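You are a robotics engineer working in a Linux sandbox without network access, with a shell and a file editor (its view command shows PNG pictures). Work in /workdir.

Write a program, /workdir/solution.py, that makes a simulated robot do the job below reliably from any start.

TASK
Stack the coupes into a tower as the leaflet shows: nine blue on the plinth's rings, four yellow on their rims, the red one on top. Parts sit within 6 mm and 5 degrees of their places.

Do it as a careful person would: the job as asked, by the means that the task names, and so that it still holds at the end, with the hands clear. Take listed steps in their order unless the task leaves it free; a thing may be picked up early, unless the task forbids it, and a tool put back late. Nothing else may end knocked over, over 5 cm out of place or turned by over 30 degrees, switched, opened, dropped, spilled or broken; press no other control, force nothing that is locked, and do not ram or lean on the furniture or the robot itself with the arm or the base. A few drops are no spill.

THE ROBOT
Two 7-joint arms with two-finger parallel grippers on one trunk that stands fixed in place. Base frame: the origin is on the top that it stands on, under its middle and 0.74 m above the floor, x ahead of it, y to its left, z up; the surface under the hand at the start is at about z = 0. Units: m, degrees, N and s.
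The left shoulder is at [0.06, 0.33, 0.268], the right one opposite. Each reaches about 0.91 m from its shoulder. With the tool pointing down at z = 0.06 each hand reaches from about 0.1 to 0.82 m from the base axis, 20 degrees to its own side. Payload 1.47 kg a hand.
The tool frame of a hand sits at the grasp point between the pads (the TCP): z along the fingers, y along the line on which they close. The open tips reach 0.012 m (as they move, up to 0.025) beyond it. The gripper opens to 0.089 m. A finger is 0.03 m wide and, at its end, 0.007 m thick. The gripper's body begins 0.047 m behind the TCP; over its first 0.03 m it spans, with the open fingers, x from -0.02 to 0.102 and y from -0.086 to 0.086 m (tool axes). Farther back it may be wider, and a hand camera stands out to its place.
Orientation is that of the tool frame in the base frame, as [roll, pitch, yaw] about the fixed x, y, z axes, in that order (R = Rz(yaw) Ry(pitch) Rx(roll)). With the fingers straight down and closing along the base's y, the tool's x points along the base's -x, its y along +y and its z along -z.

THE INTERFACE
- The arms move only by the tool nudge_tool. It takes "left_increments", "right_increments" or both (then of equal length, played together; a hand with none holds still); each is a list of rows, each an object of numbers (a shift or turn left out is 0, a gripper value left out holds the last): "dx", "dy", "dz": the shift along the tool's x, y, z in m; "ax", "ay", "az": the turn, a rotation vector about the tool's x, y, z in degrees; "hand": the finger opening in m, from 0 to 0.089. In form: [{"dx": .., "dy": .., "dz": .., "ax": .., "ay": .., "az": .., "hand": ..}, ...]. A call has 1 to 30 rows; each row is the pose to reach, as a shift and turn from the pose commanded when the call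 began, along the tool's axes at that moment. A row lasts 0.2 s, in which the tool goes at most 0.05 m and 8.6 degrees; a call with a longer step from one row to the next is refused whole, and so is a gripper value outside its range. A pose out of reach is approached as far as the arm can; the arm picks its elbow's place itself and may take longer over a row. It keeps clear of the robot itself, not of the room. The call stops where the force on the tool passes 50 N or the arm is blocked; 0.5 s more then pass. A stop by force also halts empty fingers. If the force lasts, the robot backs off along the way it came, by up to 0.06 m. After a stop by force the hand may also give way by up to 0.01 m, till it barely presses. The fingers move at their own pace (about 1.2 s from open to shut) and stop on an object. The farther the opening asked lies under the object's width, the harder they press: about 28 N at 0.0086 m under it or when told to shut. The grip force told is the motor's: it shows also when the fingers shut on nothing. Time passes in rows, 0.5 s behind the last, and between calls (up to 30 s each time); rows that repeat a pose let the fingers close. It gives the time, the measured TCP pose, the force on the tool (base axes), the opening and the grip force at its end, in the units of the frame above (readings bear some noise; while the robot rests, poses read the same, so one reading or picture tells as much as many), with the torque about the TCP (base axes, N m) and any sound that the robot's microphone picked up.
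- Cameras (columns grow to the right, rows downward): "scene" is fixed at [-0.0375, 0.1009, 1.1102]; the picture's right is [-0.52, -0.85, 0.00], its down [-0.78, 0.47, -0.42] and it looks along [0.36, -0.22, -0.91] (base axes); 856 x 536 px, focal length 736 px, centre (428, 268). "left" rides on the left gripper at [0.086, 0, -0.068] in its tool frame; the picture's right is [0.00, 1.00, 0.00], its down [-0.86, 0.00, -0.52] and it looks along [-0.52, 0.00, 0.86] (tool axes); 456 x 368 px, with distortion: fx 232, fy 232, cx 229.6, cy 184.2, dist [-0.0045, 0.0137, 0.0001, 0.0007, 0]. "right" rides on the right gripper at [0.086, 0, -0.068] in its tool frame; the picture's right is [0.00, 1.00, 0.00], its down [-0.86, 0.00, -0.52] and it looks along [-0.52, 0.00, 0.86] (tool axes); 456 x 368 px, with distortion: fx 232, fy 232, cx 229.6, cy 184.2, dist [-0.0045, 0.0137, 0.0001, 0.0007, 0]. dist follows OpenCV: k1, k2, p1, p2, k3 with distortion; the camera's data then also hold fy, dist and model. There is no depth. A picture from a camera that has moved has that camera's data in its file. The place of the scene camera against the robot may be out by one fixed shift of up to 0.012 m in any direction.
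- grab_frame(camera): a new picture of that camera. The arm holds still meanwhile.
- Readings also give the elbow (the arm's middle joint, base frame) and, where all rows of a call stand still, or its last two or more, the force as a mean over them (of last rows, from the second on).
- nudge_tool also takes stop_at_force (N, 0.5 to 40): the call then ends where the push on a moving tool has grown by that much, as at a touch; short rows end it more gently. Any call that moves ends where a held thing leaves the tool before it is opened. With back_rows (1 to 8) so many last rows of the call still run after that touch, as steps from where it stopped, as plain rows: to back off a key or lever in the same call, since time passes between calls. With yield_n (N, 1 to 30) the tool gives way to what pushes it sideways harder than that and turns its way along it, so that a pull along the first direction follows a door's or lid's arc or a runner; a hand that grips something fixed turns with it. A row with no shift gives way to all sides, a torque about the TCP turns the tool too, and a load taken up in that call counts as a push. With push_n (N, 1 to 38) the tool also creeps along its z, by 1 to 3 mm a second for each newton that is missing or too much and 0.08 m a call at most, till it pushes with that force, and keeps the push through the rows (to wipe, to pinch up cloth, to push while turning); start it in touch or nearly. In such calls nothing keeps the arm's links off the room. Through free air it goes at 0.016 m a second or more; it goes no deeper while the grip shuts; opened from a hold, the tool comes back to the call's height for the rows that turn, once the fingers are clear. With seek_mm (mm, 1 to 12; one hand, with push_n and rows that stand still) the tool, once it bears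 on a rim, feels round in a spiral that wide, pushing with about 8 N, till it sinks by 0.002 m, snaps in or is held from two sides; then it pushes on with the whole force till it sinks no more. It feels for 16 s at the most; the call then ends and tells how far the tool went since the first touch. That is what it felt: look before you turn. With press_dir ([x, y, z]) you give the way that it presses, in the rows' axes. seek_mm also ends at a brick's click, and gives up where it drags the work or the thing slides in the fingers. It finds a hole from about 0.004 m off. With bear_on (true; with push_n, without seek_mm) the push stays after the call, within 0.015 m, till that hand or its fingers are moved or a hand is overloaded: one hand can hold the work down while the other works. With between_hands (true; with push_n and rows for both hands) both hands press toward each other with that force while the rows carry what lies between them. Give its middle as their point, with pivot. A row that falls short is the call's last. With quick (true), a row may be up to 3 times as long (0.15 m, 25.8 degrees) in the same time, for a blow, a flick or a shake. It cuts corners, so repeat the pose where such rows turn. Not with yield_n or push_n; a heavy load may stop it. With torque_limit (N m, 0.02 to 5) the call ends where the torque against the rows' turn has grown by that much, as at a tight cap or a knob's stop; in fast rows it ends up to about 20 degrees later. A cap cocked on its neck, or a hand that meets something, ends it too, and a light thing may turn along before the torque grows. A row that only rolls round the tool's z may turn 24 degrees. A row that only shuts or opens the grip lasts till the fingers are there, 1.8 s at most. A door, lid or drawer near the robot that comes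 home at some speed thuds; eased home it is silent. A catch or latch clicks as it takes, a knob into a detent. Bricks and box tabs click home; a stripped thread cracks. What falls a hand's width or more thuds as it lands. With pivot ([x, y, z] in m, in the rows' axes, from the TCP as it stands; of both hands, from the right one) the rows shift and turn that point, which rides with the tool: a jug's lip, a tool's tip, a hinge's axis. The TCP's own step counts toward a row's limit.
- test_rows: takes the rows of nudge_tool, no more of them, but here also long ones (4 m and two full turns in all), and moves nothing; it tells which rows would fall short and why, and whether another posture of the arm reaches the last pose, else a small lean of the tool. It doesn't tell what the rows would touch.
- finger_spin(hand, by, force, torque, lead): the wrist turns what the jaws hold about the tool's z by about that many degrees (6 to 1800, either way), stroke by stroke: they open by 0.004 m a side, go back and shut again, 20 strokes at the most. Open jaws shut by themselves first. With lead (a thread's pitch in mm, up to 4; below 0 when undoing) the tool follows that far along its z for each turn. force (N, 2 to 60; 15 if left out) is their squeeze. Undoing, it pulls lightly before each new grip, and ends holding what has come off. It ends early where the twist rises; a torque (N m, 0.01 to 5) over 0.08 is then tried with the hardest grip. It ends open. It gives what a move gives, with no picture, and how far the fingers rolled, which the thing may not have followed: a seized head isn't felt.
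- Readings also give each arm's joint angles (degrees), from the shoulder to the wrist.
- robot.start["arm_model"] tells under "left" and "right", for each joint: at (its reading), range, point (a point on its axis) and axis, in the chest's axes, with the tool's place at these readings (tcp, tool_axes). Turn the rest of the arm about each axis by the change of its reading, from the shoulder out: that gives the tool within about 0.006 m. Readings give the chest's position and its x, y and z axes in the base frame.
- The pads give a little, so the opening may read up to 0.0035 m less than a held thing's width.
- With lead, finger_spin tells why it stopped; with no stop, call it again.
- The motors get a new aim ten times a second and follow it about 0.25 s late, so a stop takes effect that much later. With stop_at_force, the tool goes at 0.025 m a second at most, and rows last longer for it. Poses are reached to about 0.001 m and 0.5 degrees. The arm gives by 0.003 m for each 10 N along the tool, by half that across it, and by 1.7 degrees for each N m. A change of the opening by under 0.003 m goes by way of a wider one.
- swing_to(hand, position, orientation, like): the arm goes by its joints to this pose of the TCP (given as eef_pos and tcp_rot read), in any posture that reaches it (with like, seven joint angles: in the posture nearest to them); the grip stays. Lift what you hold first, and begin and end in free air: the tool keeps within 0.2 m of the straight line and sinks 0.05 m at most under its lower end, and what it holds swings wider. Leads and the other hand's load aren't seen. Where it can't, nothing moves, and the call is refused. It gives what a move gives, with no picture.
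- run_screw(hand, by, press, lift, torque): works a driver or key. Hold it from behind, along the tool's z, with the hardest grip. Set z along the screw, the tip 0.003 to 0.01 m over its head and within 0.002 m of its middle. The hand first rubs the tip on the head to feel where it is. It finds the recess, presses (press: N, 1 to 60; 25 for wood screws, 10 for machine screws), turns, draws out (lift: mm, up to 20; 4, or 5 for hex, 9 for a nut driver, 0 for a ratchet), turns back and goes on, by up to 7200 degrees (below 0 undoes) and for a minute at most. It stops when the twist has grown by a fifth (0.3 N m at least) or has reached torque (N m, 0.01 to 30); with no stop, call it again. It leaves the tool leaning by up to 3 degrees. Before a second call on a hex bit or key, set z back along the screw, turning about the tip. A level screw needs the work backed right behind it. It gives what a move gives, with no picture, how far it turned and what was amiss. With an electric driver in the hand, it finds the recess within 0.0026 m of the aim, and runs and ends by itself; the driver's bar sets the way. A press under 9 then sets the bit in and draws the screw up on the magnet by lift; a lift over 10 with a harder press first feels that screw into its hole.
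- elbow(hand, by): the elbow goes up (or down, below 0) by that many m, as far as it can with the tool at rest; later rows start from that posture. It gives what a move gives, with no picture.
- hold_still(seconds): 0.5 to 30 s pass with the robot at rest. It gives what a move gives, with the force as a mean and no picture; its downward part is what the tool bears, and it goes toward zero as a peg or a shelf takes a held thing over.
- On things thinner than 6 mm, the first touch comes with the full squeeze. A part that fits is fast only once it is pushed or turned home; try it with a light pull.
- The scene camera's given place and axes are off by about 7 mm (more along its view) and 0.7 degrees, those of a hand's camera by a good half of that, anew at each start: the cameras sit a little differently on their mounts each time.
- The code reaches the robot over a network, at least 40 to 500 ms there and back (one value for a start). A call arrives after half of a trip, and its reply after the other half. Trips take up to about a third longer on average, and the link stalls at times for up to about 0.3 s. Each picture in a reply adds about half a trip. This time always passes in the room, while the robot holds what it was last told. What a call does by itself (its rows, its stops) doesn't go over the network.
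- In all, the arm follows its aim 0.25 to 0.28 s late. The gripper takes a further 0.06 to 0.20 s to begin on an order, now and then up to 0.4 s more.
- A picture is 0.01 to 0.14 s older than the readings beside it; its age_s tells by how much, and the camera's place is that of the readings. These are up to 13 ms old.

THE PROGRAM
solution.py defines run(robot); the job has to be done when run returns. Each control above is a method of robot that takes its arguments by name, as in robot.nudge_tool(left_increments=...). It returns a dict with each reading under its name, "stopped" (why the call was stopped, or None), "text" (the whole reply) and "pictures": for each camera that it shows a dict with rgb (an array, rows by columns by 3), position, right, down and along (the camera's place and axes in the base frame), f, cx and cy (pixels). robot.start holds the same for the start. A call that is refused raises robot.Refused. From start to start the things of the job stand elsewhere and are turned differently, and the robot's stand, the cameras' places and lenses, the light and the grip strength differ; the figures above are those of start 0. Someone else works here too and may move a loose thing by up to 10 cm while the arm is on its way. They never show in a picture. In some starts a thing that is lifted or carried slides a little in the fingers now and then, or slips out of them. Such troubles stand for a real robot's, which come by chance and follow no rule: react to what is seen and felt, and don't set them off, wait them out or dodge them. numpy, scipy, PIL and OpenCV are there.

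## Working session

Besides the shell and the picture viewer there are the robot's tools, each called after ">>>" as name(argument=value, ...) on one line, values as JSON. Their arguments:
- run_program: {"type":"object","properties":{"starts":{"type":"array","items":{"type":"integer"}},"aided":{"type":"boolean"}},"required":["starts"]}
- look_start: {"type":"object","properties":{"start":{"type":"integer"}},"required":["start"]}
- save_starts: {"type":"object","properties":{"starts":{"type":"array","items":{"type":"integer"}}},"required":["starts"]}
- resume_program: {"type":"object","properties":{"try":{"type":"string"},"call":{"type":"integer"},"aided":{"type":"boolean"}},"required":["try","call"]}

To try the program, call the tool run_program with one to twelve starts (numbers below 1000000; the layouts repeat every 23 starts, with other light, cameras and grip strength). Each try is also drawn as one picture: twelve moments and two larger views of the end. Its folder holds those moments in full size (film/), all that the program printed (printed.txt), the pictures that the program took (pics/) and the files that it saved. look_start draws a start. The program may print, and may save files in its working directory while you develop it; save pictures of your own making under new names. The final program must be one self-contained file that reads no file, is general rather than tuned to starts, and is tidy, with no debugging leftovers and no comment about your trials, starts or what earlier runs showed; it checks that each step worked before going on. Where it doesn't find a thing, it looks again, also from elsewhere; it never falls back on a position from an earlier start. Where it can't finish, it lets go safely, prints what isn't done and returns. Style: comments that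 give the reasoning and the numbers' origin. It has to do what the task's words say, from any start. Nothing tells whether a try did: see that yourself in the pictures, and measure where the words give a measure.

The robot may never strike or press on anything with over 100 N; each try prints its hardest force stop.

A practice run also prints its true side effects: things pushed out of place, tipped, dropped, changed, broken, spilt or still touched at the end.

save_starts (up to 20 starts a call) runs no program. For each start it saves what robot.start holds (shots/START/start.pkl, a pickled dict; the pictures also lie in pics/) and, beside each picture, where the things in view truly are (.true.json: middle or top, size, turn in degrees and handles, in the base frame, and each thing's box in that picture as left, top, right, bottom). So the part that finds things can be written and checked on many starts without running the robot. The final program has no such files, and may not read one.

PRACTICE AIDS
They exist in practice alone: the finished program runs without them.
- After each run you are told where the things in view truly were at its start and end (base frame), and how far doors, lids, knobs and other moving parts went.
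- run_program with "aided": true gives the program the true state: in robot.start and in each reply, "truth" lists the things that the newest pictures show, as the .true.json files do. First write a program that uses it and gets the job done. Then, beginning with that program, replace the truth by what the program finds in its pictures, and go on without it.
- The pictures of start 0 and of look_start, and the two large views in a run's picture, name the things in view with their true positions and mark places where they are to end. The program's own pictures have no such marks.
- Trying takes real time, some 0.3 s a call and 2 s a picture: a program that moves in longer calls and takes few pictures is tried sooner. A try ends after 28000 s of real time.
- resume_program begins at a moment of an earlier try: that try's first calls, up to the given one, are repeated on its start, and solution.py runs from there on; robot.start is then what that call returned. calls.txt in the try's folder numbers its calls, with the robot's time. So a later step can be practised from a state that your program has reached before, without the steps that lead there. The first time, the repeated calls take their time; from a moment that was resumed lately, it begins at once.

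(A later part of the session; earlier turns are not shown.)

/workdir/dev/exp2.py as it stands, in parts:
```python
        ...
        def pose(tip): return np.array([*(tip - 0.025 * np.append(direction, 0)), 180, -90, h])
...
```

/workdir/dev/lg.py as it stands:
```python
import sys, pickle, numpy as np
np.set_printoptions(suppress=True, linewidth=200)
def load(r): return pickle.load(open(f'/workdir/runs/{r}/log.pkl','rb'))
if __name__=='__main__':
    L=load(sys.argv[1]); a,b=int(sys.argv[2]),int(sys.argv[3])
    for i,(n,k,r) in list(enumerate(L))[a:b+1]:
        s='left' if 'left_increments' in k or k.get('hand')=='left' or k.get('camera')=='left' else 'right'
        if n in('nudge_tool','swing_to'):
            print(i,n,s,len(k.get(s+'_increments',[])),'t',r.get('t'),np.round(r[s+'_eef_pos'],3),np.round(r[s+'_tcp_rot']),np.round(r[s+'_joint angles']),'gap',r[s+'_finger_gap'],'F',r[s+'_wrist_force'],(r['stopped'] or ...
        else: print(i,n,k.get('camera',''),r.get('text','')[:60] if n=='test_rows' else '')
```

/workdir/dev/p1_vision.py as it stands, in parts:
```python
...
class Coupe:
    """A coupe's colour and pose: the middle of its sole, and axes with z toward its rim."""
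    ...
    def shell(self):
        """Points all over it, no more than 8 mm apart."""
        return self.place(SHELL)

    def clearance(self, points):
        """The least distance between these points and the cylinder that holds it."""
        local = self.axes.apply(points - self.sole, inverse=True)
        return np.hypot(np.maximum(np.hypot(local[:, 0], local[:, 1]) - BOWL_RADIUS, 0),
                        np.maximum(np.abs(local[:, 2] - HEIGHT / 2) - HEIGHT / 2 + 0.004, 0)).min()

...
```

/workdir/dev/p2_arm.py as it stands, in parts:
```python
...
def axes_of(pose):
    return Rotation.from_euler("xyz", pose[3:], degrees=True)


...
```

```bash
cd /workdir/dev; grep -v "  tower\|home \|  new .* scene" ../runs/017_start141/dbg.txt | cut -c1-170 | sed -n '131,200p' | grep -v "  held\|  down\|  plinth"; echo; grep -v "  tower\|home \|  new .* scene" ../runs/017_start160/dbg.txt | cut -c1-190 | grep -v "  held\|  down\|  plinth\|stray fits" | awk '!/  no /{print; n=0} /  no /{if (n++<1) print}' | head -120
```

```text
[444]   stray blue [ 0.1588 -0.0911  0.0373] 88 112
[444] searched; missing [] 14
[451] pick right blue [ 0.1741 -0.1278  0.036 ] moved [ 0.9 -0.6  0. ] 0.67 gap 0.0545 28.0 twist -139 pitch -32.0 swivels [None, None, None] [None, 25, 0]
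[468] None: off by [-0.5 -0.   0. ] mm 0.59 right 846.1 [0.38 0.04 0.  ]
[476] pick right blue [ 0.4094 -0.2315  0.    ] moved [ 2.1 -1.3  0. ] 1.0 gap 0.0554 27.9 twist -119 pitch 0.0 swivels [None, None, None] [None, None, -25]
[483] TROUBLE there is no room for the coupe as it is held now [  0.189  -0.148   0.109 180.      0.     57.165] 
[498] None: off by [ 0.9 -0.2  0. ] mm 0.9 right 903.2 [ 0.38 -0.26  0.  ]
[504] pick right blue [ 0.3808 -0.2602  0.    ] moved [-0.1 -0.   0. ] 0.98 gap 0.0536 27.6 twist 0 pitch 0.0 swivels [None, None, None] [None, None, -25]
[510] TROUBLE there is no room for the coupe as it is held now [  0.189  -0.148   0.109 179.98   -0.04   57.165] 
[518] TROUBLE there is no room for the coupe as it is held now [  0.187  -0.153   0.124 180.562  -1.672  57.165] 
[534] blue at [-1.0, -1.0]: off by [ 0.5  0.2 -0. ] mm 0.97 right 978.3 [ 0.175  -0.1687  0.012 ]
[544] pick right blue [ 0.2908 -0.4407  0.    ] moved [ 1.8 -1.3  0. ] 0.98 gap 0.0557 28.5 twist -15 pitch 0.0 swivels [None, None, None] [None, None, None]
[555] blue at [0.0, -1.0]: off by [-0.5 -0.1 -0. ] mm 0.92 right 1008.5 [ 0.2357 -0.1556  0.012 ]
[561] pick right blue [0.3785 0.0404 0.    ] moved [-1.   0.5  0. ] 0.95 gap 0.0557 27.7 twist 0 pitch 0.0 swivels [None, None, None] [None, None, None]
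[572] blue at [1.0, -1.0]: off by [ 0.7  0.7 -0. ] mm 0.94 right 1032.7 [ 0.2963 -0.1425  0.012 ]
[580] pick right blue [ 0.5726 -0.3476  0.    ] moved [ 1.4 -1.3  0. ] 1.0 gap 0.0552 27.4 twist -89 pitch 0.0 swivels [None, None, None] [None, None, None]
[591] blue at [-1.0, 0.0]: off by [-0.3 -1.  -0. ] mm 0.95 right 1063.8 [ 0.162  -0.1081  0.012 ]
[599] pick right blue [ 0.3886 -0.5151  0.    ] moved [3.6 0.2 0. ] 0.98 gap 0.0557 28.6 twist -15 pitch 0.0 swivels [None, None, None] [0, None, None]
[612] blue at [-1.0, 1.0]: off by [-0.9 -0.9 -0. ] mm 0.96 right 1096.4 [ 0.1489 -0.0475  0.012 ]
[620] pick right blue [0.1406 0.0697 0.    ] moved [-2.5  1.5  0. ] 0.98 gap 0.055 27.9 twist -15 pitch 0.0 swivels [None, None, None] [None, None, None]
[631] blue at [0.0, 0.0]: off by [-1.  -1.4 -0. ] mm 0.93 right 1121.9 [ 0.2226 -0.095   0.012 ]
[640] pick left blue [0.2306 0.0979 0.    ] moved [ 1.  -0.3  0. ] 0.95 gap 0.0556 27.9 twist 0 pitch 0.0 swivels [None, None, None] [None, None, None]
[651] blue at [0.0, 1.0]: off by [-1.  -1.8 -0. ] mm 0.88 left 1154.5 [ 0.2095 -0.0344  0.012 ]
[659] pick left blue [0.3886 0.1622 0.    ] moved [-1.3  1.3  0. ] 0.98 gap 0.0543 27.4 twist 119 pitch 0.0 swivels [None, None, None] [None, None, None]
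[670] blue at [1.0, 0.0]: off by [-0.4 -2.  -0. ] mm 0.77 left 1180.0 [ 0.2832 -0.0819  0.012 ]
[676] pick left blue [0.2815 0.2602 0.    ] moved [-0.5  0.8  0. ] 1.0 gap 0.0544 27.9 twist 119 pitch 0.0 swivels [None, None, None] [None, None, None]
[687] blue at [1.0, 1.0]: off by [-1.1 -0.6 -0. ] mm 0.89 left 1205.0 [ 0.2701 -0.0213  0.012 ]
[714] pick right yellow [ 0.4122 -0.3857  0.    ] moved [-0.8  2.3  0. ] 0.99 gap 0.0556 27.9 twist 29 pitch 0.0 swivels [None, None, None] [None, None, None]

[0] room: leaflet [ 0.49   0.048 -3.   ] walls [-0.572  0.62 ] 0.55
[6] cal left 0.22 133 [ 0.2598 -0.0118 -2.6364]
[9] cal left 0.11 116 [ 0.2678 -0.0056 -2.6017]
[14] cal left 0.18 128 [ 0.2626  0.0014 -2.6269]
[14] room: leaflet [ 0.49   0.048 -3.   ] walls [-0.572  0.62 ] 0.55
[20] cal right 0.19 149 [ 0.2654 -0.0084 -2.3264]
[23] cal right 0.19 148 [ 0.2635  0.0013 -2.1938]
[26] cal right 0.29 169 [ 0.2554 -0.0036 -2.2382]
[26] room: leaflet [0.498 0.04  0.   ] walls [-0.58   0.612] 0.58
[30] cal scene 0.32 216 [ 0.2436  0.0067 -2.1999]
[30] cal scene 0.32 216 [ 0.2436  0.0067 -2.2007]
[30] room: leaflet [0.502 0.04  0.   ] walls [-0.624  0.616] 0.78
[30]   new blue [ 0.531 -0.287  0.   ] right 0.99
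[30] front [1. 1.] [25.7 25.6 13.2 13.1] 
 [[0.3 0.9 0.9 0.9 0.9 0.9 0.9 0.9 0.9 0.2 0.9 0.9 0.9 0.2]
 [0.2 0.9 0.9 0.9 0.9 0.9 0.9 0.9 0.9 0.2 0.9 0.9 0.9 0.2]]
[30] plinth at [ 0.2614 -0.0044 -2.1798], rings fit to 0.16 mm; leaflet at [0.502 0.04  0.   ]; middle -0.004
[39] pick right yellow [ 0.1946 -0.4102  0.    ] moved [-3.5  0.6  0. ] 0.88 gap 0.0547 20.5 twist -14 pitch 20.0 swivels [None, None, None] [None, None, None]
[49] None: off by [-0.6  0.6  0. ] mm 0.89 right 91.6 [ 0.29 -0.44  0.  ]
[55] pick right blue [ 0.1468 -0.1814  0.    ] moved [-0.3  0.8  0. ] 0.92 gap 0.0541 20.5 twist 0 pitch 20.0 swivels [None, None, None] [None, None, None]
[65] None: off by [-0.3  0.1  0. ] mm 0.77 right 121.4 [ 0.35 -0.2   0.  ]
[76] pick left blue [0.1031 0.1627 0.    ] moved [2.4 0.3 0. ] 0.94 gap 0.0557 20.7 twist -15 pitch 20.0 swivels [None, None, None] [None, None, None]
[86] None: off by [-0.8  0.   0. ] mm 0.9 left 161.2 [0.41 0.46 0.  ]
[94] pick left blue [0.4405 0.1656 0.    ] moved [ 0.8 -2.6  0. ] 0.91 gap 0.0556 21.3 twist 60 pitch 0.0 swivels [None, None, None] [None, None, None]
[105] blue at [-1.0, -1.0]: off by [-0.2 -1.2 -0. ] mm 0.72 left 191.7 [ 0.1971 -0.064   0.012 ]
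[115] pick left blue [0.2716 0.2935 0.    ] moved [ 2.7 -2.1  0. ] 0.98 gap 0.0549 21.0 twist 104 pitch 0.0 swivels [None, None, -50] [None, 0, None]
[130] blue at [0.0, -1.0]: off by [-0.2 -1.4 -0. ] mm 0.77 left 230.0 [ 0.259  -0.0663  0.012 ]
[138] pick left blue [0.3226 0.4202 0.    ] moved [ 3.1 -3.5  0. ] 0.91 gap 0.0557 21.0 twist 105 pitch 0.0 swivels [None, None, None] [None, None, None]
[149] blue at [1.0, -1.0]: off by [-0.6 -1.  -0. ] mm 0.77 left 262.2 [ 0.321  -0.0687  0.012 ]
[155] pick left blue [0.4102 0.4606 0.    ] moved [-0.1 -0.7  0. ] 0.97 gap 0.0548 20.7 twist 104 pitch 0.0 swivels [None, None, None] [None, None, None]
[157] TROUBLE the blue coupe slipped out [  0.218   0.015   0.187 179.94    0.02   42.816] 
[160]   hint [0.218 0.015] ['blue']
[166]   stray blue [ 0.1342 -0.0065  0.0315] 98 -169
[166] searched; missing [] 11
[184] pick left blue [0.1717 0.0012 0.037 ] moved [-0.4  0.5 -0. ] 0.56 gap 0.055 21.2 twist 93 pitch 0.0 swivels [None, None, None] [None, None, None]
[194] None: off by [ 5.1 -0.2 -0. ] mm 0.4 left 347.9 [0.44  0.13  0.028]
[194] TROUBLE the coupe is not where it was let go [  0.412   0.079   0.075 179.9     5.4    62.4  ] 
[197]   hint [0.44 0.13] ['blue']
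[203]   stray blue [0.4255 0.0937 0.0254] 89 -118
[203] searched; missing [] 11
[215]   no leave left [0.444 0.128 0.025] 98 -32 -> [0.44 0.19 0.  ] 88 [ 0.047 -0.019  0.114  0.142] [  0.51   0.37   0.25 180.    57.06  69.79]
[228] pick right blue [0.4435 0.1287 0.0248] moved [-0.3  0.6  0. ] 0.64 gap 0.0556 21.2 twist 14 pitch -32.0 swivels [None, None, None] [None, None, None]
[240] None: off by [ 2.8 -0.6  0. ] mm 0.56 right 437.1 [0.44 0.07 0.  ]
[248] pick right blue [ 0.2724 -0.1732  0.    ] moved [-0.2  1.5  0. ] 0.95 gap 0.0558 20.3 twist 74 pitch 0.0 swivels [None, None, None] [None, None, None]
[259] blue at [-1.0, 0.0]: off by [-1.  -0.9 -0. ] mm 0.81 right 470.1 [ 0.1994 -0.002   0.012 ]
[267] pick right blue [ 0.3494 -0.1996  0.    ] moved [-3.5  0.8  0. ] 0.94 gap 0.0538 20.9 twist -30 pitch 0.0 swivels [None, None, None] [None, None, None]
[278] blue at [-1.0, 1.0]: off by [-1.1 -0.  -0. ] mm 0.72 right 500.7 [0.2018 0.06   0.012 ]
[284] pick right blue [ 0.3601 -0.3138  0.    ] moved [-0.5  0.   0. ] 0.95 gap 0.0541 20.7 twist -15 pitch 0.0 swivels [None, None, None] [None, None, None]
[295] blue at [0.0, 0.0]: off by [-1.8 -0.2 -0. ] mm 0.77 right 530.0 [ 0.2614 -0.0044  0.012 ]
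[303] pick right blue [ 0.529  -0.2881  0.    ] moved [-3.8 -0.9  0. ] 0.92 gap 0.0551 21.2 twist -15 pitch 0.0 swivels [None, None, None] [None, None, None]
[318] blue at [1.0, 0.0]: off by [-0.2 -0.6 -0. ] mm 0.85 right 565.4 [ 0.3233 -0.0067  0.012 ]
[326] pick right blue [0.4422 0.0681 0.    ] moved [-0.6 -1.3  0. ] 0.91 gap 0.0548 21.4 twist -15 pitch 0.0 swivels [None, None, None] [None, None, None]
[337] blue at [0.0, 1.0]: off by [-1.3 -0.8 -0. ] mm 0.72 right 593.0 [0.2637 0.0576 0.012 ]
[347] pick left blue [ 0.2018 -0.3244  0.    ] moved [ 2.3 -1.7  0. ] 0.94 gap 0.0555 21.0 twist 74 pitch 0.0 swivels [None, None, None] [None, None, None]
[349] TROUBLE the blue coupe slipped out [  0.471  -0.006   0.186 179.8    -0.2    42.7  ] 
[352]   hint [ 0.471 -0.007] ['blue']
[358]   hint [ 0.202 -0.324] ['blue']
[366]   stray blue [ 0.3147 -0.3496  0.0269] 87 -51
[366] searched; missing [] 6
[384] pick right yellow [ 0.2912 -0.4398  0.    ] moved [-0.4 -0.7  0. ] 0.92 gap 0.055 20.9 twist 89 pitch 0.0 swivels [None, None, None] [None, None, None]
[394] None: off by [-0.7 -1.9  0. ] mm 0.88 right 691.8 [ 0.38 -0.47  0.  ]
[401] TROUBLE the fingers met something on their way down [  0.332  -0.373   0.037 179.8   -31.7   127.7  ] 
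[404]   hint [ 0.315 -0.35 ] ['blue']
[404]    no way right 1 [  0.36  -0.42   0.25 180.     0.   -54.52] [ 0.047 -0.001  0.029  0.211] [  0.4   -0.46   0.21 179.8  -31.74 127.7 ]
[410]   stray blue [ 0.3149 -0.3493  0.0261] 86 -52
[410] searched; missing [] 6
[432] TROUBLE the fingers met something on their way down [  0.333  -0.373   0.037 180.    -31.7   127.7  ] 
[435]   hint [ 0.314 -0.35 ] ['blue']
[435]    no way right 1 [  0.36  -0.42   0.25 180.     0.   -54.46] [ 0.047 -0.001  0.03   0.211] [  0.4   -0.46   0.21 180.   -31.78 127.68]
[445]   stray blue [ 0.3145 -0.3497  0.0261] 86 -52
[445] searched; missing [] 6
[457]   no leave right [ 0.29  -0.319  0.023] 137 -32 -> [ 0.32 -0.32  0.  ] 44 reach [  0.49  -0.14   0.3  180.    53.94  47.22]
[464] TROUBLE the fingers met something on their way down [  0.333  -0.372   0.037 179.8   -31.6   128.5  ] 
[467]   hint [ 0.315 -0.35 ] ['blue']
[467]    no way right 1 [  0.36  -0.41   0.25 180.     0.   -54.42] [ 0.047 -0.014  0.032  0.211] [  0.41  -0.47   0.24 179.82 -31.62 128.4 ]
[477]   stray blue [ 0.3141 -0.3496  0.0258] 85 -51
[477] searched; missing [] 6
[489]   no leave right [ 0.289 -0.319  0.023] 138 -32 -> [ 0.32 -0.32  0.  ] 44 reach [  0.5   -0.13   0.32 180.    53.31  47.22]
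[498] TROUBLE the fingers met something on their way down [  0.332  -0.373   0.038 180.    -31.9   127.3  ] 
[501]   hint [ 0.314 -0.35 ] ['blue']
[501]    no way right 1 [  0.36  -0.41   0.25 180.     0.   -54.39] [ 0.047 -0.002  0.03   0.211] [  0.4   -0.46   0.21 180.   -31.88 127.26]
[511]   stray blue [ 0.3139 -0.3496  0.0261] 86 -51
[511] searched; missing [] 6
[523]   no leave right [ 0.289 -0.32   0.023] 138 -32 -> [ 0.32 -0.32  0.  ] 44 reach [  0.5   -0.13   0.32 180.    53.5   47.22]
[532] TROUBLE the fingers met something on their way down [  0.332  -0.372   0.038 180.1   -31.8   127.8  ] 
[535]   hint [ 0.314 -0.35 ] ['blue']
[535]    no way right 1 [  0.36  -0.41   0.25 180.     0.   -54.43] [ 0.047 -0.015  0.033  0.211] [  0.41  -0.47   0.24 180.1  -31.82 127.78]
[545]   stray blue [ 0.3144 -0.3492  0.026 ] 87 -52
[545] searched; missing [] 6
[557]   no leave right [ 0.29  -0.319  0.024] 137 -32 -> [ 0.32 -0.32  0.  ] 44 reach [  0.49  -0.14   0.3  180.    54.87  47.22]
[564] TROUBLE the fingers met something on their way down [  0.333  -0.373   0.038 180.1   -32.1   128.4  ] 
[567]   hint [ 0.314 -0.35 ] ['blue']
[567]    no way right 1 [  0.36  -0.41   0.25 180.     0.   -54.41] [ 0.047 -0.002  0.03   0.211] [  0.4   -0.46   0.21 180.06 -32.06 128.4 ]
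[577]   stray blue [ 0.3145 -0.3493  0.0263] 87 -52
[577] searched; missing [] 6
[589]   no leave right [ 0.29  -0.319  0.024] 137 -32 -> [ 0.32 -0.32  0.  ] 44 reach [  0.49  -0.14   0.3  180.    54.53  47.22]
[598] TROUBLE the fingers met something on their way down [  0.331  -0.374   0.037 179.8   -31.8   127.9  ] 
[601]   hint [ 0.314 -0.35 ] ['blue']
[601]    no way right 1 [  0.36  -0.42   0.25 180.     0.   -54.52] [ 0.047 -0.002  0.029  0.21 ] [  0.4   -0.46   0.21 179.86 -31.88 127.84]
[611]   stray blue [ 0.3138 -0.3494  0.026 ] 87 -51
[611] searched; missing [] 6
[623]   no leave right [ 0.289 -0.319  0.024] 137 -32 -> [ 0.32 -0.32  0.  ] 44 reach [  0.49  -0.14   0.3  180.    54.51  47.22]
[632] TROUBLE the fingers met something on their way down [  0.333  -0.372   0.038 180.    -31.8   128.   ] 
[635]   hint [ 0.315 -0.35 ] ['blue']
[635]    no way right 1 [  0.36  -0.41   0.25 180.     0.   -54.4 ] [ 0.047 -0.     0.03   0.21 ] [  0.4   -0.46   0.21 180.   -31.85 127.96]
[645]   stray blue [ 0.3143 -0.3496  0.0265] 87 -51
[645] searched; missing [] 6
[657]   no leave right [ 0.29  -0.319  0.024] 137 -32 -> [ 0.32 -0.32  0.  ] 44 reach [  0.49  -0.14   0.3  180.    54.98  47.22]
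[666] TROUBLE the fingers met something on their way down [  0.333  -0.373   0.038 180.2   -31.8   128.2  ] 
[669]   hint [ 0.315 -0.35 ] ['blue']
[669]    no way right 1 [  0.36  -0.42   0.25 180.     0.   -54.44] [ 0.047 -0.     0.03   0.211] [  0.4   -0.46   0.21 180.2  -31.88 128.2 ]
[679]   stray blue [ 0.3139 -0.3496  0.0258] 86 -51
[679] searched; missing [] 6
[691]   no leave right [ 0.289 -0.319  0.023] 137 -32 -> [ 0.32 -0.32  0.  ] 44 reach [  0.49  -0.14   0.3  180.    54.1   47.22]
[700] TROUBLE the fingers met something on their way down [  0.333  -0.373   0.038 180.2   -31.8   128.1  ] 
[703]   hint [ 0.315 -0.35 ] ['blue']
[703]    no way right 1 [  0.36  -0.41   0.25 180.     0.   -54.4 ] [ 0.047 -0.015  0.033  0.211] [  0.41  -0.47   0.24 180.2  -31.86 128.1 ]
[713]   stray blue [ 0.3144 -0.3492  0.0262] 87 -52
[713] searched; missing [] 6
[725]   no leave right [ 0.29  -0.319  0.024] 137 -32 -> [ 0.32 -0.32  0.  ] 44 reach [  0.49  -0.14   0.3  180.    54.79  47.22]
```

```bash
cd /workdir/dev; grep -v "  tower\|home \|  new .* scene" ../runs/017_start160/dbg.txt | cut -c1-190 | grep -v "  held\|  down\|  plinth\|stray fits" | awk '!/  no /{print; n=0} /  no /{if (n++<1) print}' | sed -n '121,175p'; python3 lg.py 017_start160 396 403; python3 lg.py 017_start141 236 242; python3 - <<'E'
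import lg
L=lg.load('017_start160')
for i in (366,398,400,401):
    print(i, L[i][0], [t for t in L[i][2].get('truth') or [] if 'coupe' in t['name'] and t['tilt']>5])
E
```

```text
[732] TROUBLE the fingers met something on their way down [  0.334  -0.373   0.037 180.1   -31.7   128.4  ] 
[735]   hint [ 0.315 -0.35 ] ['blue']
[735]    no way right 1 [  0.36  -0.41   0.25 180.     0.   -54.38] [ 0.047 -0.015  0.033  0.211] [  0.41  -0.47   0.24 180.08 -31.76 128.4 ]
[745]   stray blue [ 0.3149 -0.3493  0.0266] 85 -51
[745] searched; missing [] 6
[757]   no leave right [ 0.29  -0.319  0.023] 137 -32 -> [ 0.32 -0.32  0.  ] 44 reach [  0.5   -0.13   0.32 180.    53.27  47.22]
[763] pick right blue [ 0.2911 -0.3194  0.0234] moved [ 0.6 -0.3  0. ] 0.73 gap 0.0555 20.5 twist 137 pitch 0.0 swivels [None, None, None] [None, None, None]
[773] None: off by [ 1.6 -2.1 -0. ] mm 0.38 right 1363.0 [ 0.44  -0.23   0.028]
[773] TROUBLE the coupe is not where it was let go [  0.457  -0.294   0.078 180.2    -3.6   104.68 ] 
[776]   hint [ 0.44 -0.23] ['blue']
[782]   stray blue [ 0.4393 -0.2686  0.0272] 88 -77
[782] searched; missing [] 6
[803] pick right blue [ 0.4286 -0.2313  0.0261] moved [-2.  -0.7  0. ] 0.84 gap 0.0546 20.6 twist -81 pitch 20.0 swivels [None, None, None] [None, None, None]
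[805] TROUBLE the blue coupe slipped out [  0.458  -0.358   0.182 180.1    19.9   -76.6  ] 
[808]   hint [ 0.458 -0.358] ['blue']
[814]   stray blue [ 0.436  -0.2751  0.0253] 88 -77
[814] searched; missing [] 6
[835] pick right blue [ 0.4262 -0.236   0.0241] moved [-1.2  1.1  0. ] 0.87 gap 0.0538 20.7 twist -80 pitch 20.0 swivels [None, None, None] [None, None, None]
[837] TROUBLE the blue coupe slipped out [  0.457  -0.358   0.187 180.1    14.7   -78.   ] 
[840]   hint [ 0.457 -0.358] ['blue']
[846]   stray blue [ 0.5008 -0.4082  0.0261] 87 94
[846] searched; missing [] 6
[860]   no carry right [ 0.504 -0.447  0.024] 100 20 -> [ 0.44 -0.29  0.  ] 90 [ 0.047 -0.024  0.091  0.19 ] [  0.48  -0.44   0.34 180.   -37.78  95.08]
[868] pick right blue [ 0.5038 -0.4475  0.0242] moved [ 0.1 -0.4  0. ] 0.95 gap 0.0553 21.0 twist 99 pitch 20.0 swivels [None, None, None] [None, None, None]
[880] None: off by [0. 0. 0.] mm 0.0 right 1551.6 [ 0.44 -0.41  0.  ]
[880] TROUBLE the coupe is not where it was let go [   0.45    -0.371    0.123  179.88   -43.    -101.78 ] 
[883] searched; missing [] 6
[903] pick right blue [ 0.4527 -0.3763  0.    ] moved [-2.9 -1.2  0. ] 0.89 gap 0.0553 20.8 twist 0 pitch 0.0 swivels [None, None, None] [None, None, None]
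[914] blue at [1.0, 1.0]: off by [-1.1 -1.2 -0. ] mm 0.85 right 1607.2 [0.3257 0.0552 0.012 ]
[934] pick right yellow [ 0.4304 -0.034   0.    ] moved [ 1.2 -2.1  0. ] 0.89 gap 0.0554 21.6 twist -15 pitch 0.0 swivels [None, None, None] [None, None, None]
[945] yellow at [-0.5, -0.5]: off by [-1.4 -0.5  0. ] mm 0.86 right 1653.6 [ 0.2292 -0.0342  0.09  ]
[953] pick right yellow [ 0.3781 -0.4732  0.    ] moved [-1.  1.  0.] 0.89 gap 0.0556 21.1 twist -15 pitch 0.0 swivels [None, None, None] [None, None, 0]
[966] yellow at [-0.5, 0.5]: off by [-0.6 -0.2  0. ] mm 0.91 right 1685.3 [0.2316 0.0278 0.09  ]
[975] pick left yellow [0.4189 0.3548 0.    ] moved [ 1.  -0.7  0. ] 0.92 gap 0.0553 20.7 twist 0 pitch 0.0 swivels [None, None, None] [None, None, None]
[986] yellow at [0.5, -0.5]: off by [-1.1 -1.9  0. ] mm 0.84 left 1716.9 [ 0.2912 -0.0365  0.09  ]
[997] pick right yellow [0.196  0.1831 0.    ] moved [ 1.4 -0.2  0. ] 0.91 gap 0.054 21.2 twist 0 pitch 0.0 swivels [None, None, None] [None, None, None]
[1008] yellow at [0.5, 0.5]: off by [-0.1 -0.3  0. ] mm 0.88 right 1750.7 [0.2935 0.0254 0.09  ]
[1031] pick left red [0.3514 0.1924 0.    ] moved [-0.8  1.2  0. ] 0.98 gap 0.0543 21.1 twist 0 pitch 0.0 swivels [None, None, None] [None, None, None]
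[1042] red at [0.0, 0.0]: off by [-0.5 -1.5  0. ] mm 0.95 left 1803.2 [ 0.2614 -0.0044  0.168 ]
396 nudge_tool right 16 t 697.4 [ 0.373 -0.422  0.139] [180. -32. 129.] [   7.    4.  -34.  129.   15.   78. -162.] gap 0.0702 F [-0.7, 0.6, 0.6] 
397 grab_frame right 
398 grab_frame scene 
399 test_rows  every row is in reach
400 nudge_tool right 2 t 700.2 [ 0.372 -0.424  0.14 ] [180. -32. 128.] [   7.    3.  -34.  129.   15.   78. -162.] gap 0.0702 F [-0.2, 1.6, 0.1] 
401 nudge_tool right 28 t 706.9 [ 0.332 -0.373  0.037] [180. -32. 128.] [   9.    8.  -29.  145.   24.   58. -167.] gap 0.0702 F [-0.3, 0.5, 0.8] stopped in row 28 (right hand): the force on the tool changed by as mu
402 hold_still  
403 nudge_tool right 7 t 712.9 [ 0.372 -0.424  0.14 ] [180. -32. 128.] [   6.    3.  -32.  129.   15.   78. -162.] gap 0.0702 F [0.1, 0.5, 0.1] 
236 test_rows  every row is in reach
237 nudge_tool right 16 t 423.4 [ 0.445 -0.183  0.187] [-180.   39.  -20.] [  2.  18.   8. 103.  17.  93.  28.] gap 0.056 F [0.0, 0.3, 0.1] 
238 nudge_tool right 30 t 430.0 [ 0.366 -0.154  0.085] [180.  39. -21.] [  6.  16.  11. 125.  20.  72.  26.] gap 0.056 F [-0.4, 0.2, -0.7] 
239 nudge_tool right 5 t 431.6 [ 0.355 -0.149  0.067] [180.  39. -21.] [  6.  16.  11. 128.  21.  69.  25.] gap 0.056 F [0.6, -0.5, 0.3] 
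240 grab_frame right 
241 nudge_tool right 4 t 433.8 [ 0.353 -0.15   0.052] [180.  38. -21.] [  7.  18.  11. 129.  21.  66.  25.] gap 0.056 F [0.1, -0.3, 1.0] stopped in row 4 (right hand): the force on the tool changed by as muc
242 hold_still  
366 grab_frame [{'name': 'blue coupe', 'centre': [0.315, -0.35, 0.027], 'size': [0.056, 0.056, 0.078], 'yaw': -94.0, 'tilt': 86, 'foot_top_z': [-0.005, 0.059]}]
398 grab_frame [{'name': 'blue coupe', 'centre': [0.315, -0.35, 0.027], 'size': [0.056, 0.056, 0.078], 'yaw': -94.0, 'tilt': 86, 'foot_top_z': [-0.005, 0.059]}]
400 nudge_tool [{'name': 'blue coupe', 'centre': [0.315, -0.35, 0.027], 'size': [0.056, 0.056, 0.078], 'yaw': -94.0, 'tilt': 86, 'foot_top_z': [-0.005, 0.059]}]
401 nudge_tool [{'name': 'blue coupe', 'centre': [0.315, -0.35, 0.027], 'size': [0.056, 0.056, 0.078], 'yaw': -94.0, 'tilt': 86, 'foot_top_z': [-0.005, 0.059]}]
```

```bash
cd /workdir/dev; python3 lg.py 017_start141 240 264; python3 - <<'E'
import lg, views as V, numpy as np, cv2
S=V.S
L=lg.load('017_start141')
print(L[241][2]['text'][:900])
for i in (240,244,258):
    print(i, L[i][0], [(t['name'][0],t['centre'],t['tilt']) for t in L[i][2].get('truth') or []])
calls=[i for i,x in enumerate(L) if x[0]=='grab_frame']
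a=[V.rgb('017_start141',calls.index(i),'right')[...,::-1] for i in (240,244,258)]
L=lg.load('017_start160'); calls=[i for i,x in enumerate(L) if x[0]=='grab_frame']
print([(t['name'][0],t['centre'],t['tilt']) for t in L[398][2].get('truth') or []])
r=L[401][2]; pose=np.array(r['right_eef_pos']+r['right_tcp_rot'])
for t in L[398][2]['truth']:
    if t['name'].startswith('yellow') and t['centre'][1]<-0.4:
        c=S.Coupe('yellow',np.subtract(t['centre'],(0,0,.039))); print(S.clearance(pose,c.shell())); loc=S.axes_of(pose).apply(c.shell()[:36]-pose[:3],inverse=True); print(loc[np.argsort(-loc[:,0])[:3]])
b=[V.rgb('017_start160',calls.index(397),'right')[...,::-1], cv2.resize(V.rgb('017_start160',calls.index(398),'scene')[...,::-1],(912,571))[100:468]]
cv2.imwrite('z.png',np.vstack([np.hstack(a),np.hstack(b)]))
E
```

```text
240 grab_frame right 
241 nudge_tool right 4 t 433.8 [ 0.353 -0.15   0.052] [180.  38. -21.] [  7.  18.  11. 129.  21.  66.  25.] gap 0.056 F [0.1, -0.3, 1.0] stopped in row 4 (right hand): the force on the tool changed by as muc
242 hold_still  
243 nudge_tool right 2 t 438.4 [ 0.353 -0.15   0.068] [180.  38. -21.] [  7.  16.  11. 129.  21.  68.  25.] gap 0.056 F [1.3, 1.4, -0.2] 
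244 grab_frame right 
245 test_rows  every row is in reach
246 nudge_tool right 6 t 441.0 [ 0.442 -0.183  0.187] [180.  38. -21.] [  3.  17.   8. 104.  16.  92.  28.] gap 0.056 F [-0.5, 0.1, -0.4] 
247 nudge_tool right 30 t 447.7 [ 0.363 -0.153  0.08 ] [-180.   38.  -20.] [  6.  15.  11. 126.  21.  71.  25.] gap 0.056 F [-0.4, 1.0, 0.1] 
248 nudge_tool right 4 t 449.1 [ 0.353 -0.15   0.066] [-180.   38.  -20.] [  7.  16.  11. 129.  22.  68.  25.] gap 0.056 F [-0.6, -0.4, -0.3] 
249 grab_frame right 
250 nudge_tool right 4 t 451.3 [ 0.353 -0.149  0.052] [-180.   38.  -20.] [  7.  18.  11. 129.  22.  66.  24.] gap 0.056 F [-0.2, -1.2, 0.8] stopped in row 4 (right hand): the force on the tool changed by as muc
251 hold_still  
252 nudge_tool right 2 t 455.9 [ 0.353 -0.149  0.067] [-180.   38.  -20.] [  7.  16.  11. 129.  22.  68.  25.] gap 0.0555 F [-0.9, 0.5, -0.2] 
253 grab_frame right 
254 test_rows  every row is in reach
255 nudge_tool right 14 t 460.0 [ 0.424 -0.203  0.187] [-179.   38.  -65.] [ -2.  -2.   2. 130.  36.  73.  48.] gap 0.0555 F [0.0, -0.1, -0.5] 
256 nudge_tool right 30 t 466.6 [ 0.39  -0.128  0.084] [180.  38. -66.] [  5.   6.   9. 140.  48.  53.  43.] gap 0.0555 F [-0.5, 0.4, -0.7] 
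257 nudge_tool right 5 t 468.3 [ 0.384 -0.115  0.066] [180.  38. -66.] [  6.   9.  11. 141.  51.  50.  42.] gap 0.0555 F [-0.2, 0.0, -0.3] 
258 grab_frame right 
259 nudge_tool right 4 t 470.1 [ 0.385 -0.116  0.051] [-180.   38.  -65.] [  6.  11.  11. 141.  52.  48.  40.] gap 0.0555 F [0.7, 0.0, -0.4] 
260 nudge_tool right 1 t 470.9 [ 0.385 -0.116  0.047] [-180.   38.  -65.] [  6.  12.  11. 141.  52.  47.  39.] gap 0.0555 F [-0.8, 0.3, 0.4] 
261 nudge_tool right 12 t 473.5 [ 0.385 -0.116  0.04 ] [-180.   38.  -65.] [  6.  13.  11. 140.  53.  46.  38.] gap 0.0555 F [-0.1, 0.4, 0.1] stopped in row 10 (right hand): the force on the tool changed by as mu
262 nudge_tool right 1 t 474.7 [ 0.385 -0.116  0.04 ] [-180.   38.  -65.] [  6.  13.  11. 140.  53.  46.  38.] gap 0.07 F [0.7, -0.9, 0.2] 
263 nudge_tool right 4 t 476.1 [ 0.4   -0.148  0.085] [-180.   38.  -65.] [  3.   6.   8. 139.  46.  55.  42.] gap 0.07 F [-0.4, -0.7, -0.1] 
264 grab_frame right 
t: 433.8
left_eef_pos: [0.4155, 0.3925, 0.3592]
left_tcp_rot: [179.9, 0.1, 9.8]
left_wrist_force: [-0.1, 0.5, 0.0]
left_wrist_torque: [0.01, -0.04, 0.03]
left_finger_gap: 0.0699
left_grip_force: 0.1
left_joint angles: [23.0, -25.3, -25.3, 117.1, -10.5, 86.2, 10.4]
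left_elbow: [-0.0079, 0.3822, 0.5522]
right_eef_pos: [0.353, -0.15, 0.052]
right_tcp_rot: [179.7, 38.1, -20.8]
right_wrist_force: [0.1, -0.3, 1.0]
right_wrist_torque: [-0.01, 0.03, -0.01]
right_finger_gap: 0.056
right_grip_force: 27.9
right_joint angles: [6.8, 17.8, 11.3, 129.0, 21.2, 66.2, 24.8]
right_elbow: [0.1935, -0.304, 0.5317]
right joints allow a turn about the tool's z of: [160.0, -260.0]
chest position: [-0.0, 0.0002, 0.268]
chest axes: [[1.0, 0.0, 0.0], [0.0, 1.0, 0.0], [0.0, 0.0, 1.0]]
stopped in row 4 (right hand): the force on the tool changed by as much as was asked; the commanded pose now lies on the row's line,
240 grab_frame [('s', [0.223, -0.096, 0.006], 0), ('b', [0.389, 0.161, 0.039], 0), ('b', [0.374, -0.156, 0.055], 89), ('b', [0.572, -0.347, 0.039], 0), ('b', [0.231, 0.098, 0.039], 0), ('b', [0.29, -0.441, 0.039], 0), ('b', [0.282, 0.259, 0.039], 0), ('b', [0.308, -0.29, 0.039], 0), ('b', [0.141, 0.069, 0.039], 0), ('b', [0.388, -0.515, 0.039], 0), ('y', [0.141, 0.154, 0.039], 0), ('y', [0.412, -0.387, 0.039], 0), ('y', [0.483, 0.244, 0.039], 0), ('y', [0.17, -0.561, 0.039], 0), ('r', [0.391, 0.258, 0.039], 0), ('l', [0.593, -0.07, 0.133], 0)]
244 grab_frame [('s', [0.223, -0.096, 0.006], 0), ('b', [0.389, 0.161, 0.039], 0), ('b', [0.373, -0.157, 0.055], 90), ('b', [0.572, -0.347, 0.039], 0), ('b', [0.231, 0.098, 0.039], 0), ('b', [0.29, -0.441, 0.039], 0), ('b', [0.282, 0.259, 0.039], 0), ('b', [0.308, -0.29, 0.039], 0), ('b', [0.141, 0.069, 0.039], 0), ('b', [0.388, -0.515, 0.039], 0), ('y', [0.141, 0.154, 0.039], 0), ('y', [0.412, -0.387, 0.039], 0), ('y', [0.483, 0.244, 0.039], 0), ('y', [0.17, -0.561, 0.039], 0), ('r', [0.391, 0.258, 0.039], 0), ('l', [0.593, -0.07, 0.133], 0)]
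258 grab_frame [('s', [0.223, -0.096, 0.006], 0), ('b', [0.389, 0.161, 0.039], 0), ('b', [0.393, -0.134, 0.054], 89), ('b', [0.572, -0.347, 0.039], 0), ('b', [0.231, 0.098, 0.039], 0), ('b', [0.29, -0.441, 0.039], 0), ('b', [0.282, 0.259, 0.039], 0), ('b', [0.308, -0.29, 0.039], 0), ('b', [0.141, 0.069, 0.039], 0), ('b', [0.388, -0.515, 0.039], 0), ('y', [0.141, 0.154, 0.039], 0), ('y', [0.412, -0.387, 0.039], 0), ('y', [0.483, 0.244, 0.039], 0), ('y', [0.17, -0.561, 0.039], 0), ('r', [0.391, 0.258, 0.039], 0), ('l', [0.593, -0.07, 0.133], 0)]
[('s', [0.261, -0.004, 0.006], 0), ('b', [0.262, 0.057, 0.051], 0), ('b', [0.2, 0.06, 0.051], 0), ('b', [0.198, -0.002, 0.051], 0), ('b', [0.257, -0.066, 0.051], 0), ('b', [0.323, -0.007, 0.051], 0), ('b', [0.319, -0.069, 0.051], 0), ('b', [0.259, -0.004, 0.051], 0), ('b', [0.195, -0.064, 0.051], 0), ('b', [0.315, -0.35, 0.027], 86), ('y', [0.195, 0.184, 0.039], 0), ('y', [0.379, -0.471, 0.039], 0), ('y', [0.418, 0.356, 0.039], 0), ('y', [0.431, -0.033, 0.039], 0), ('r', [0.351, 0.193, 0.039], 0)]
0.00543569785279784
[[-0.04529709 -0.02424168 -0.0757803 ]
 [-0.0454927  -0.01936599 -0.0758841 ]
 [-0.04582473 -0.02908168 -0.07612308]]
```

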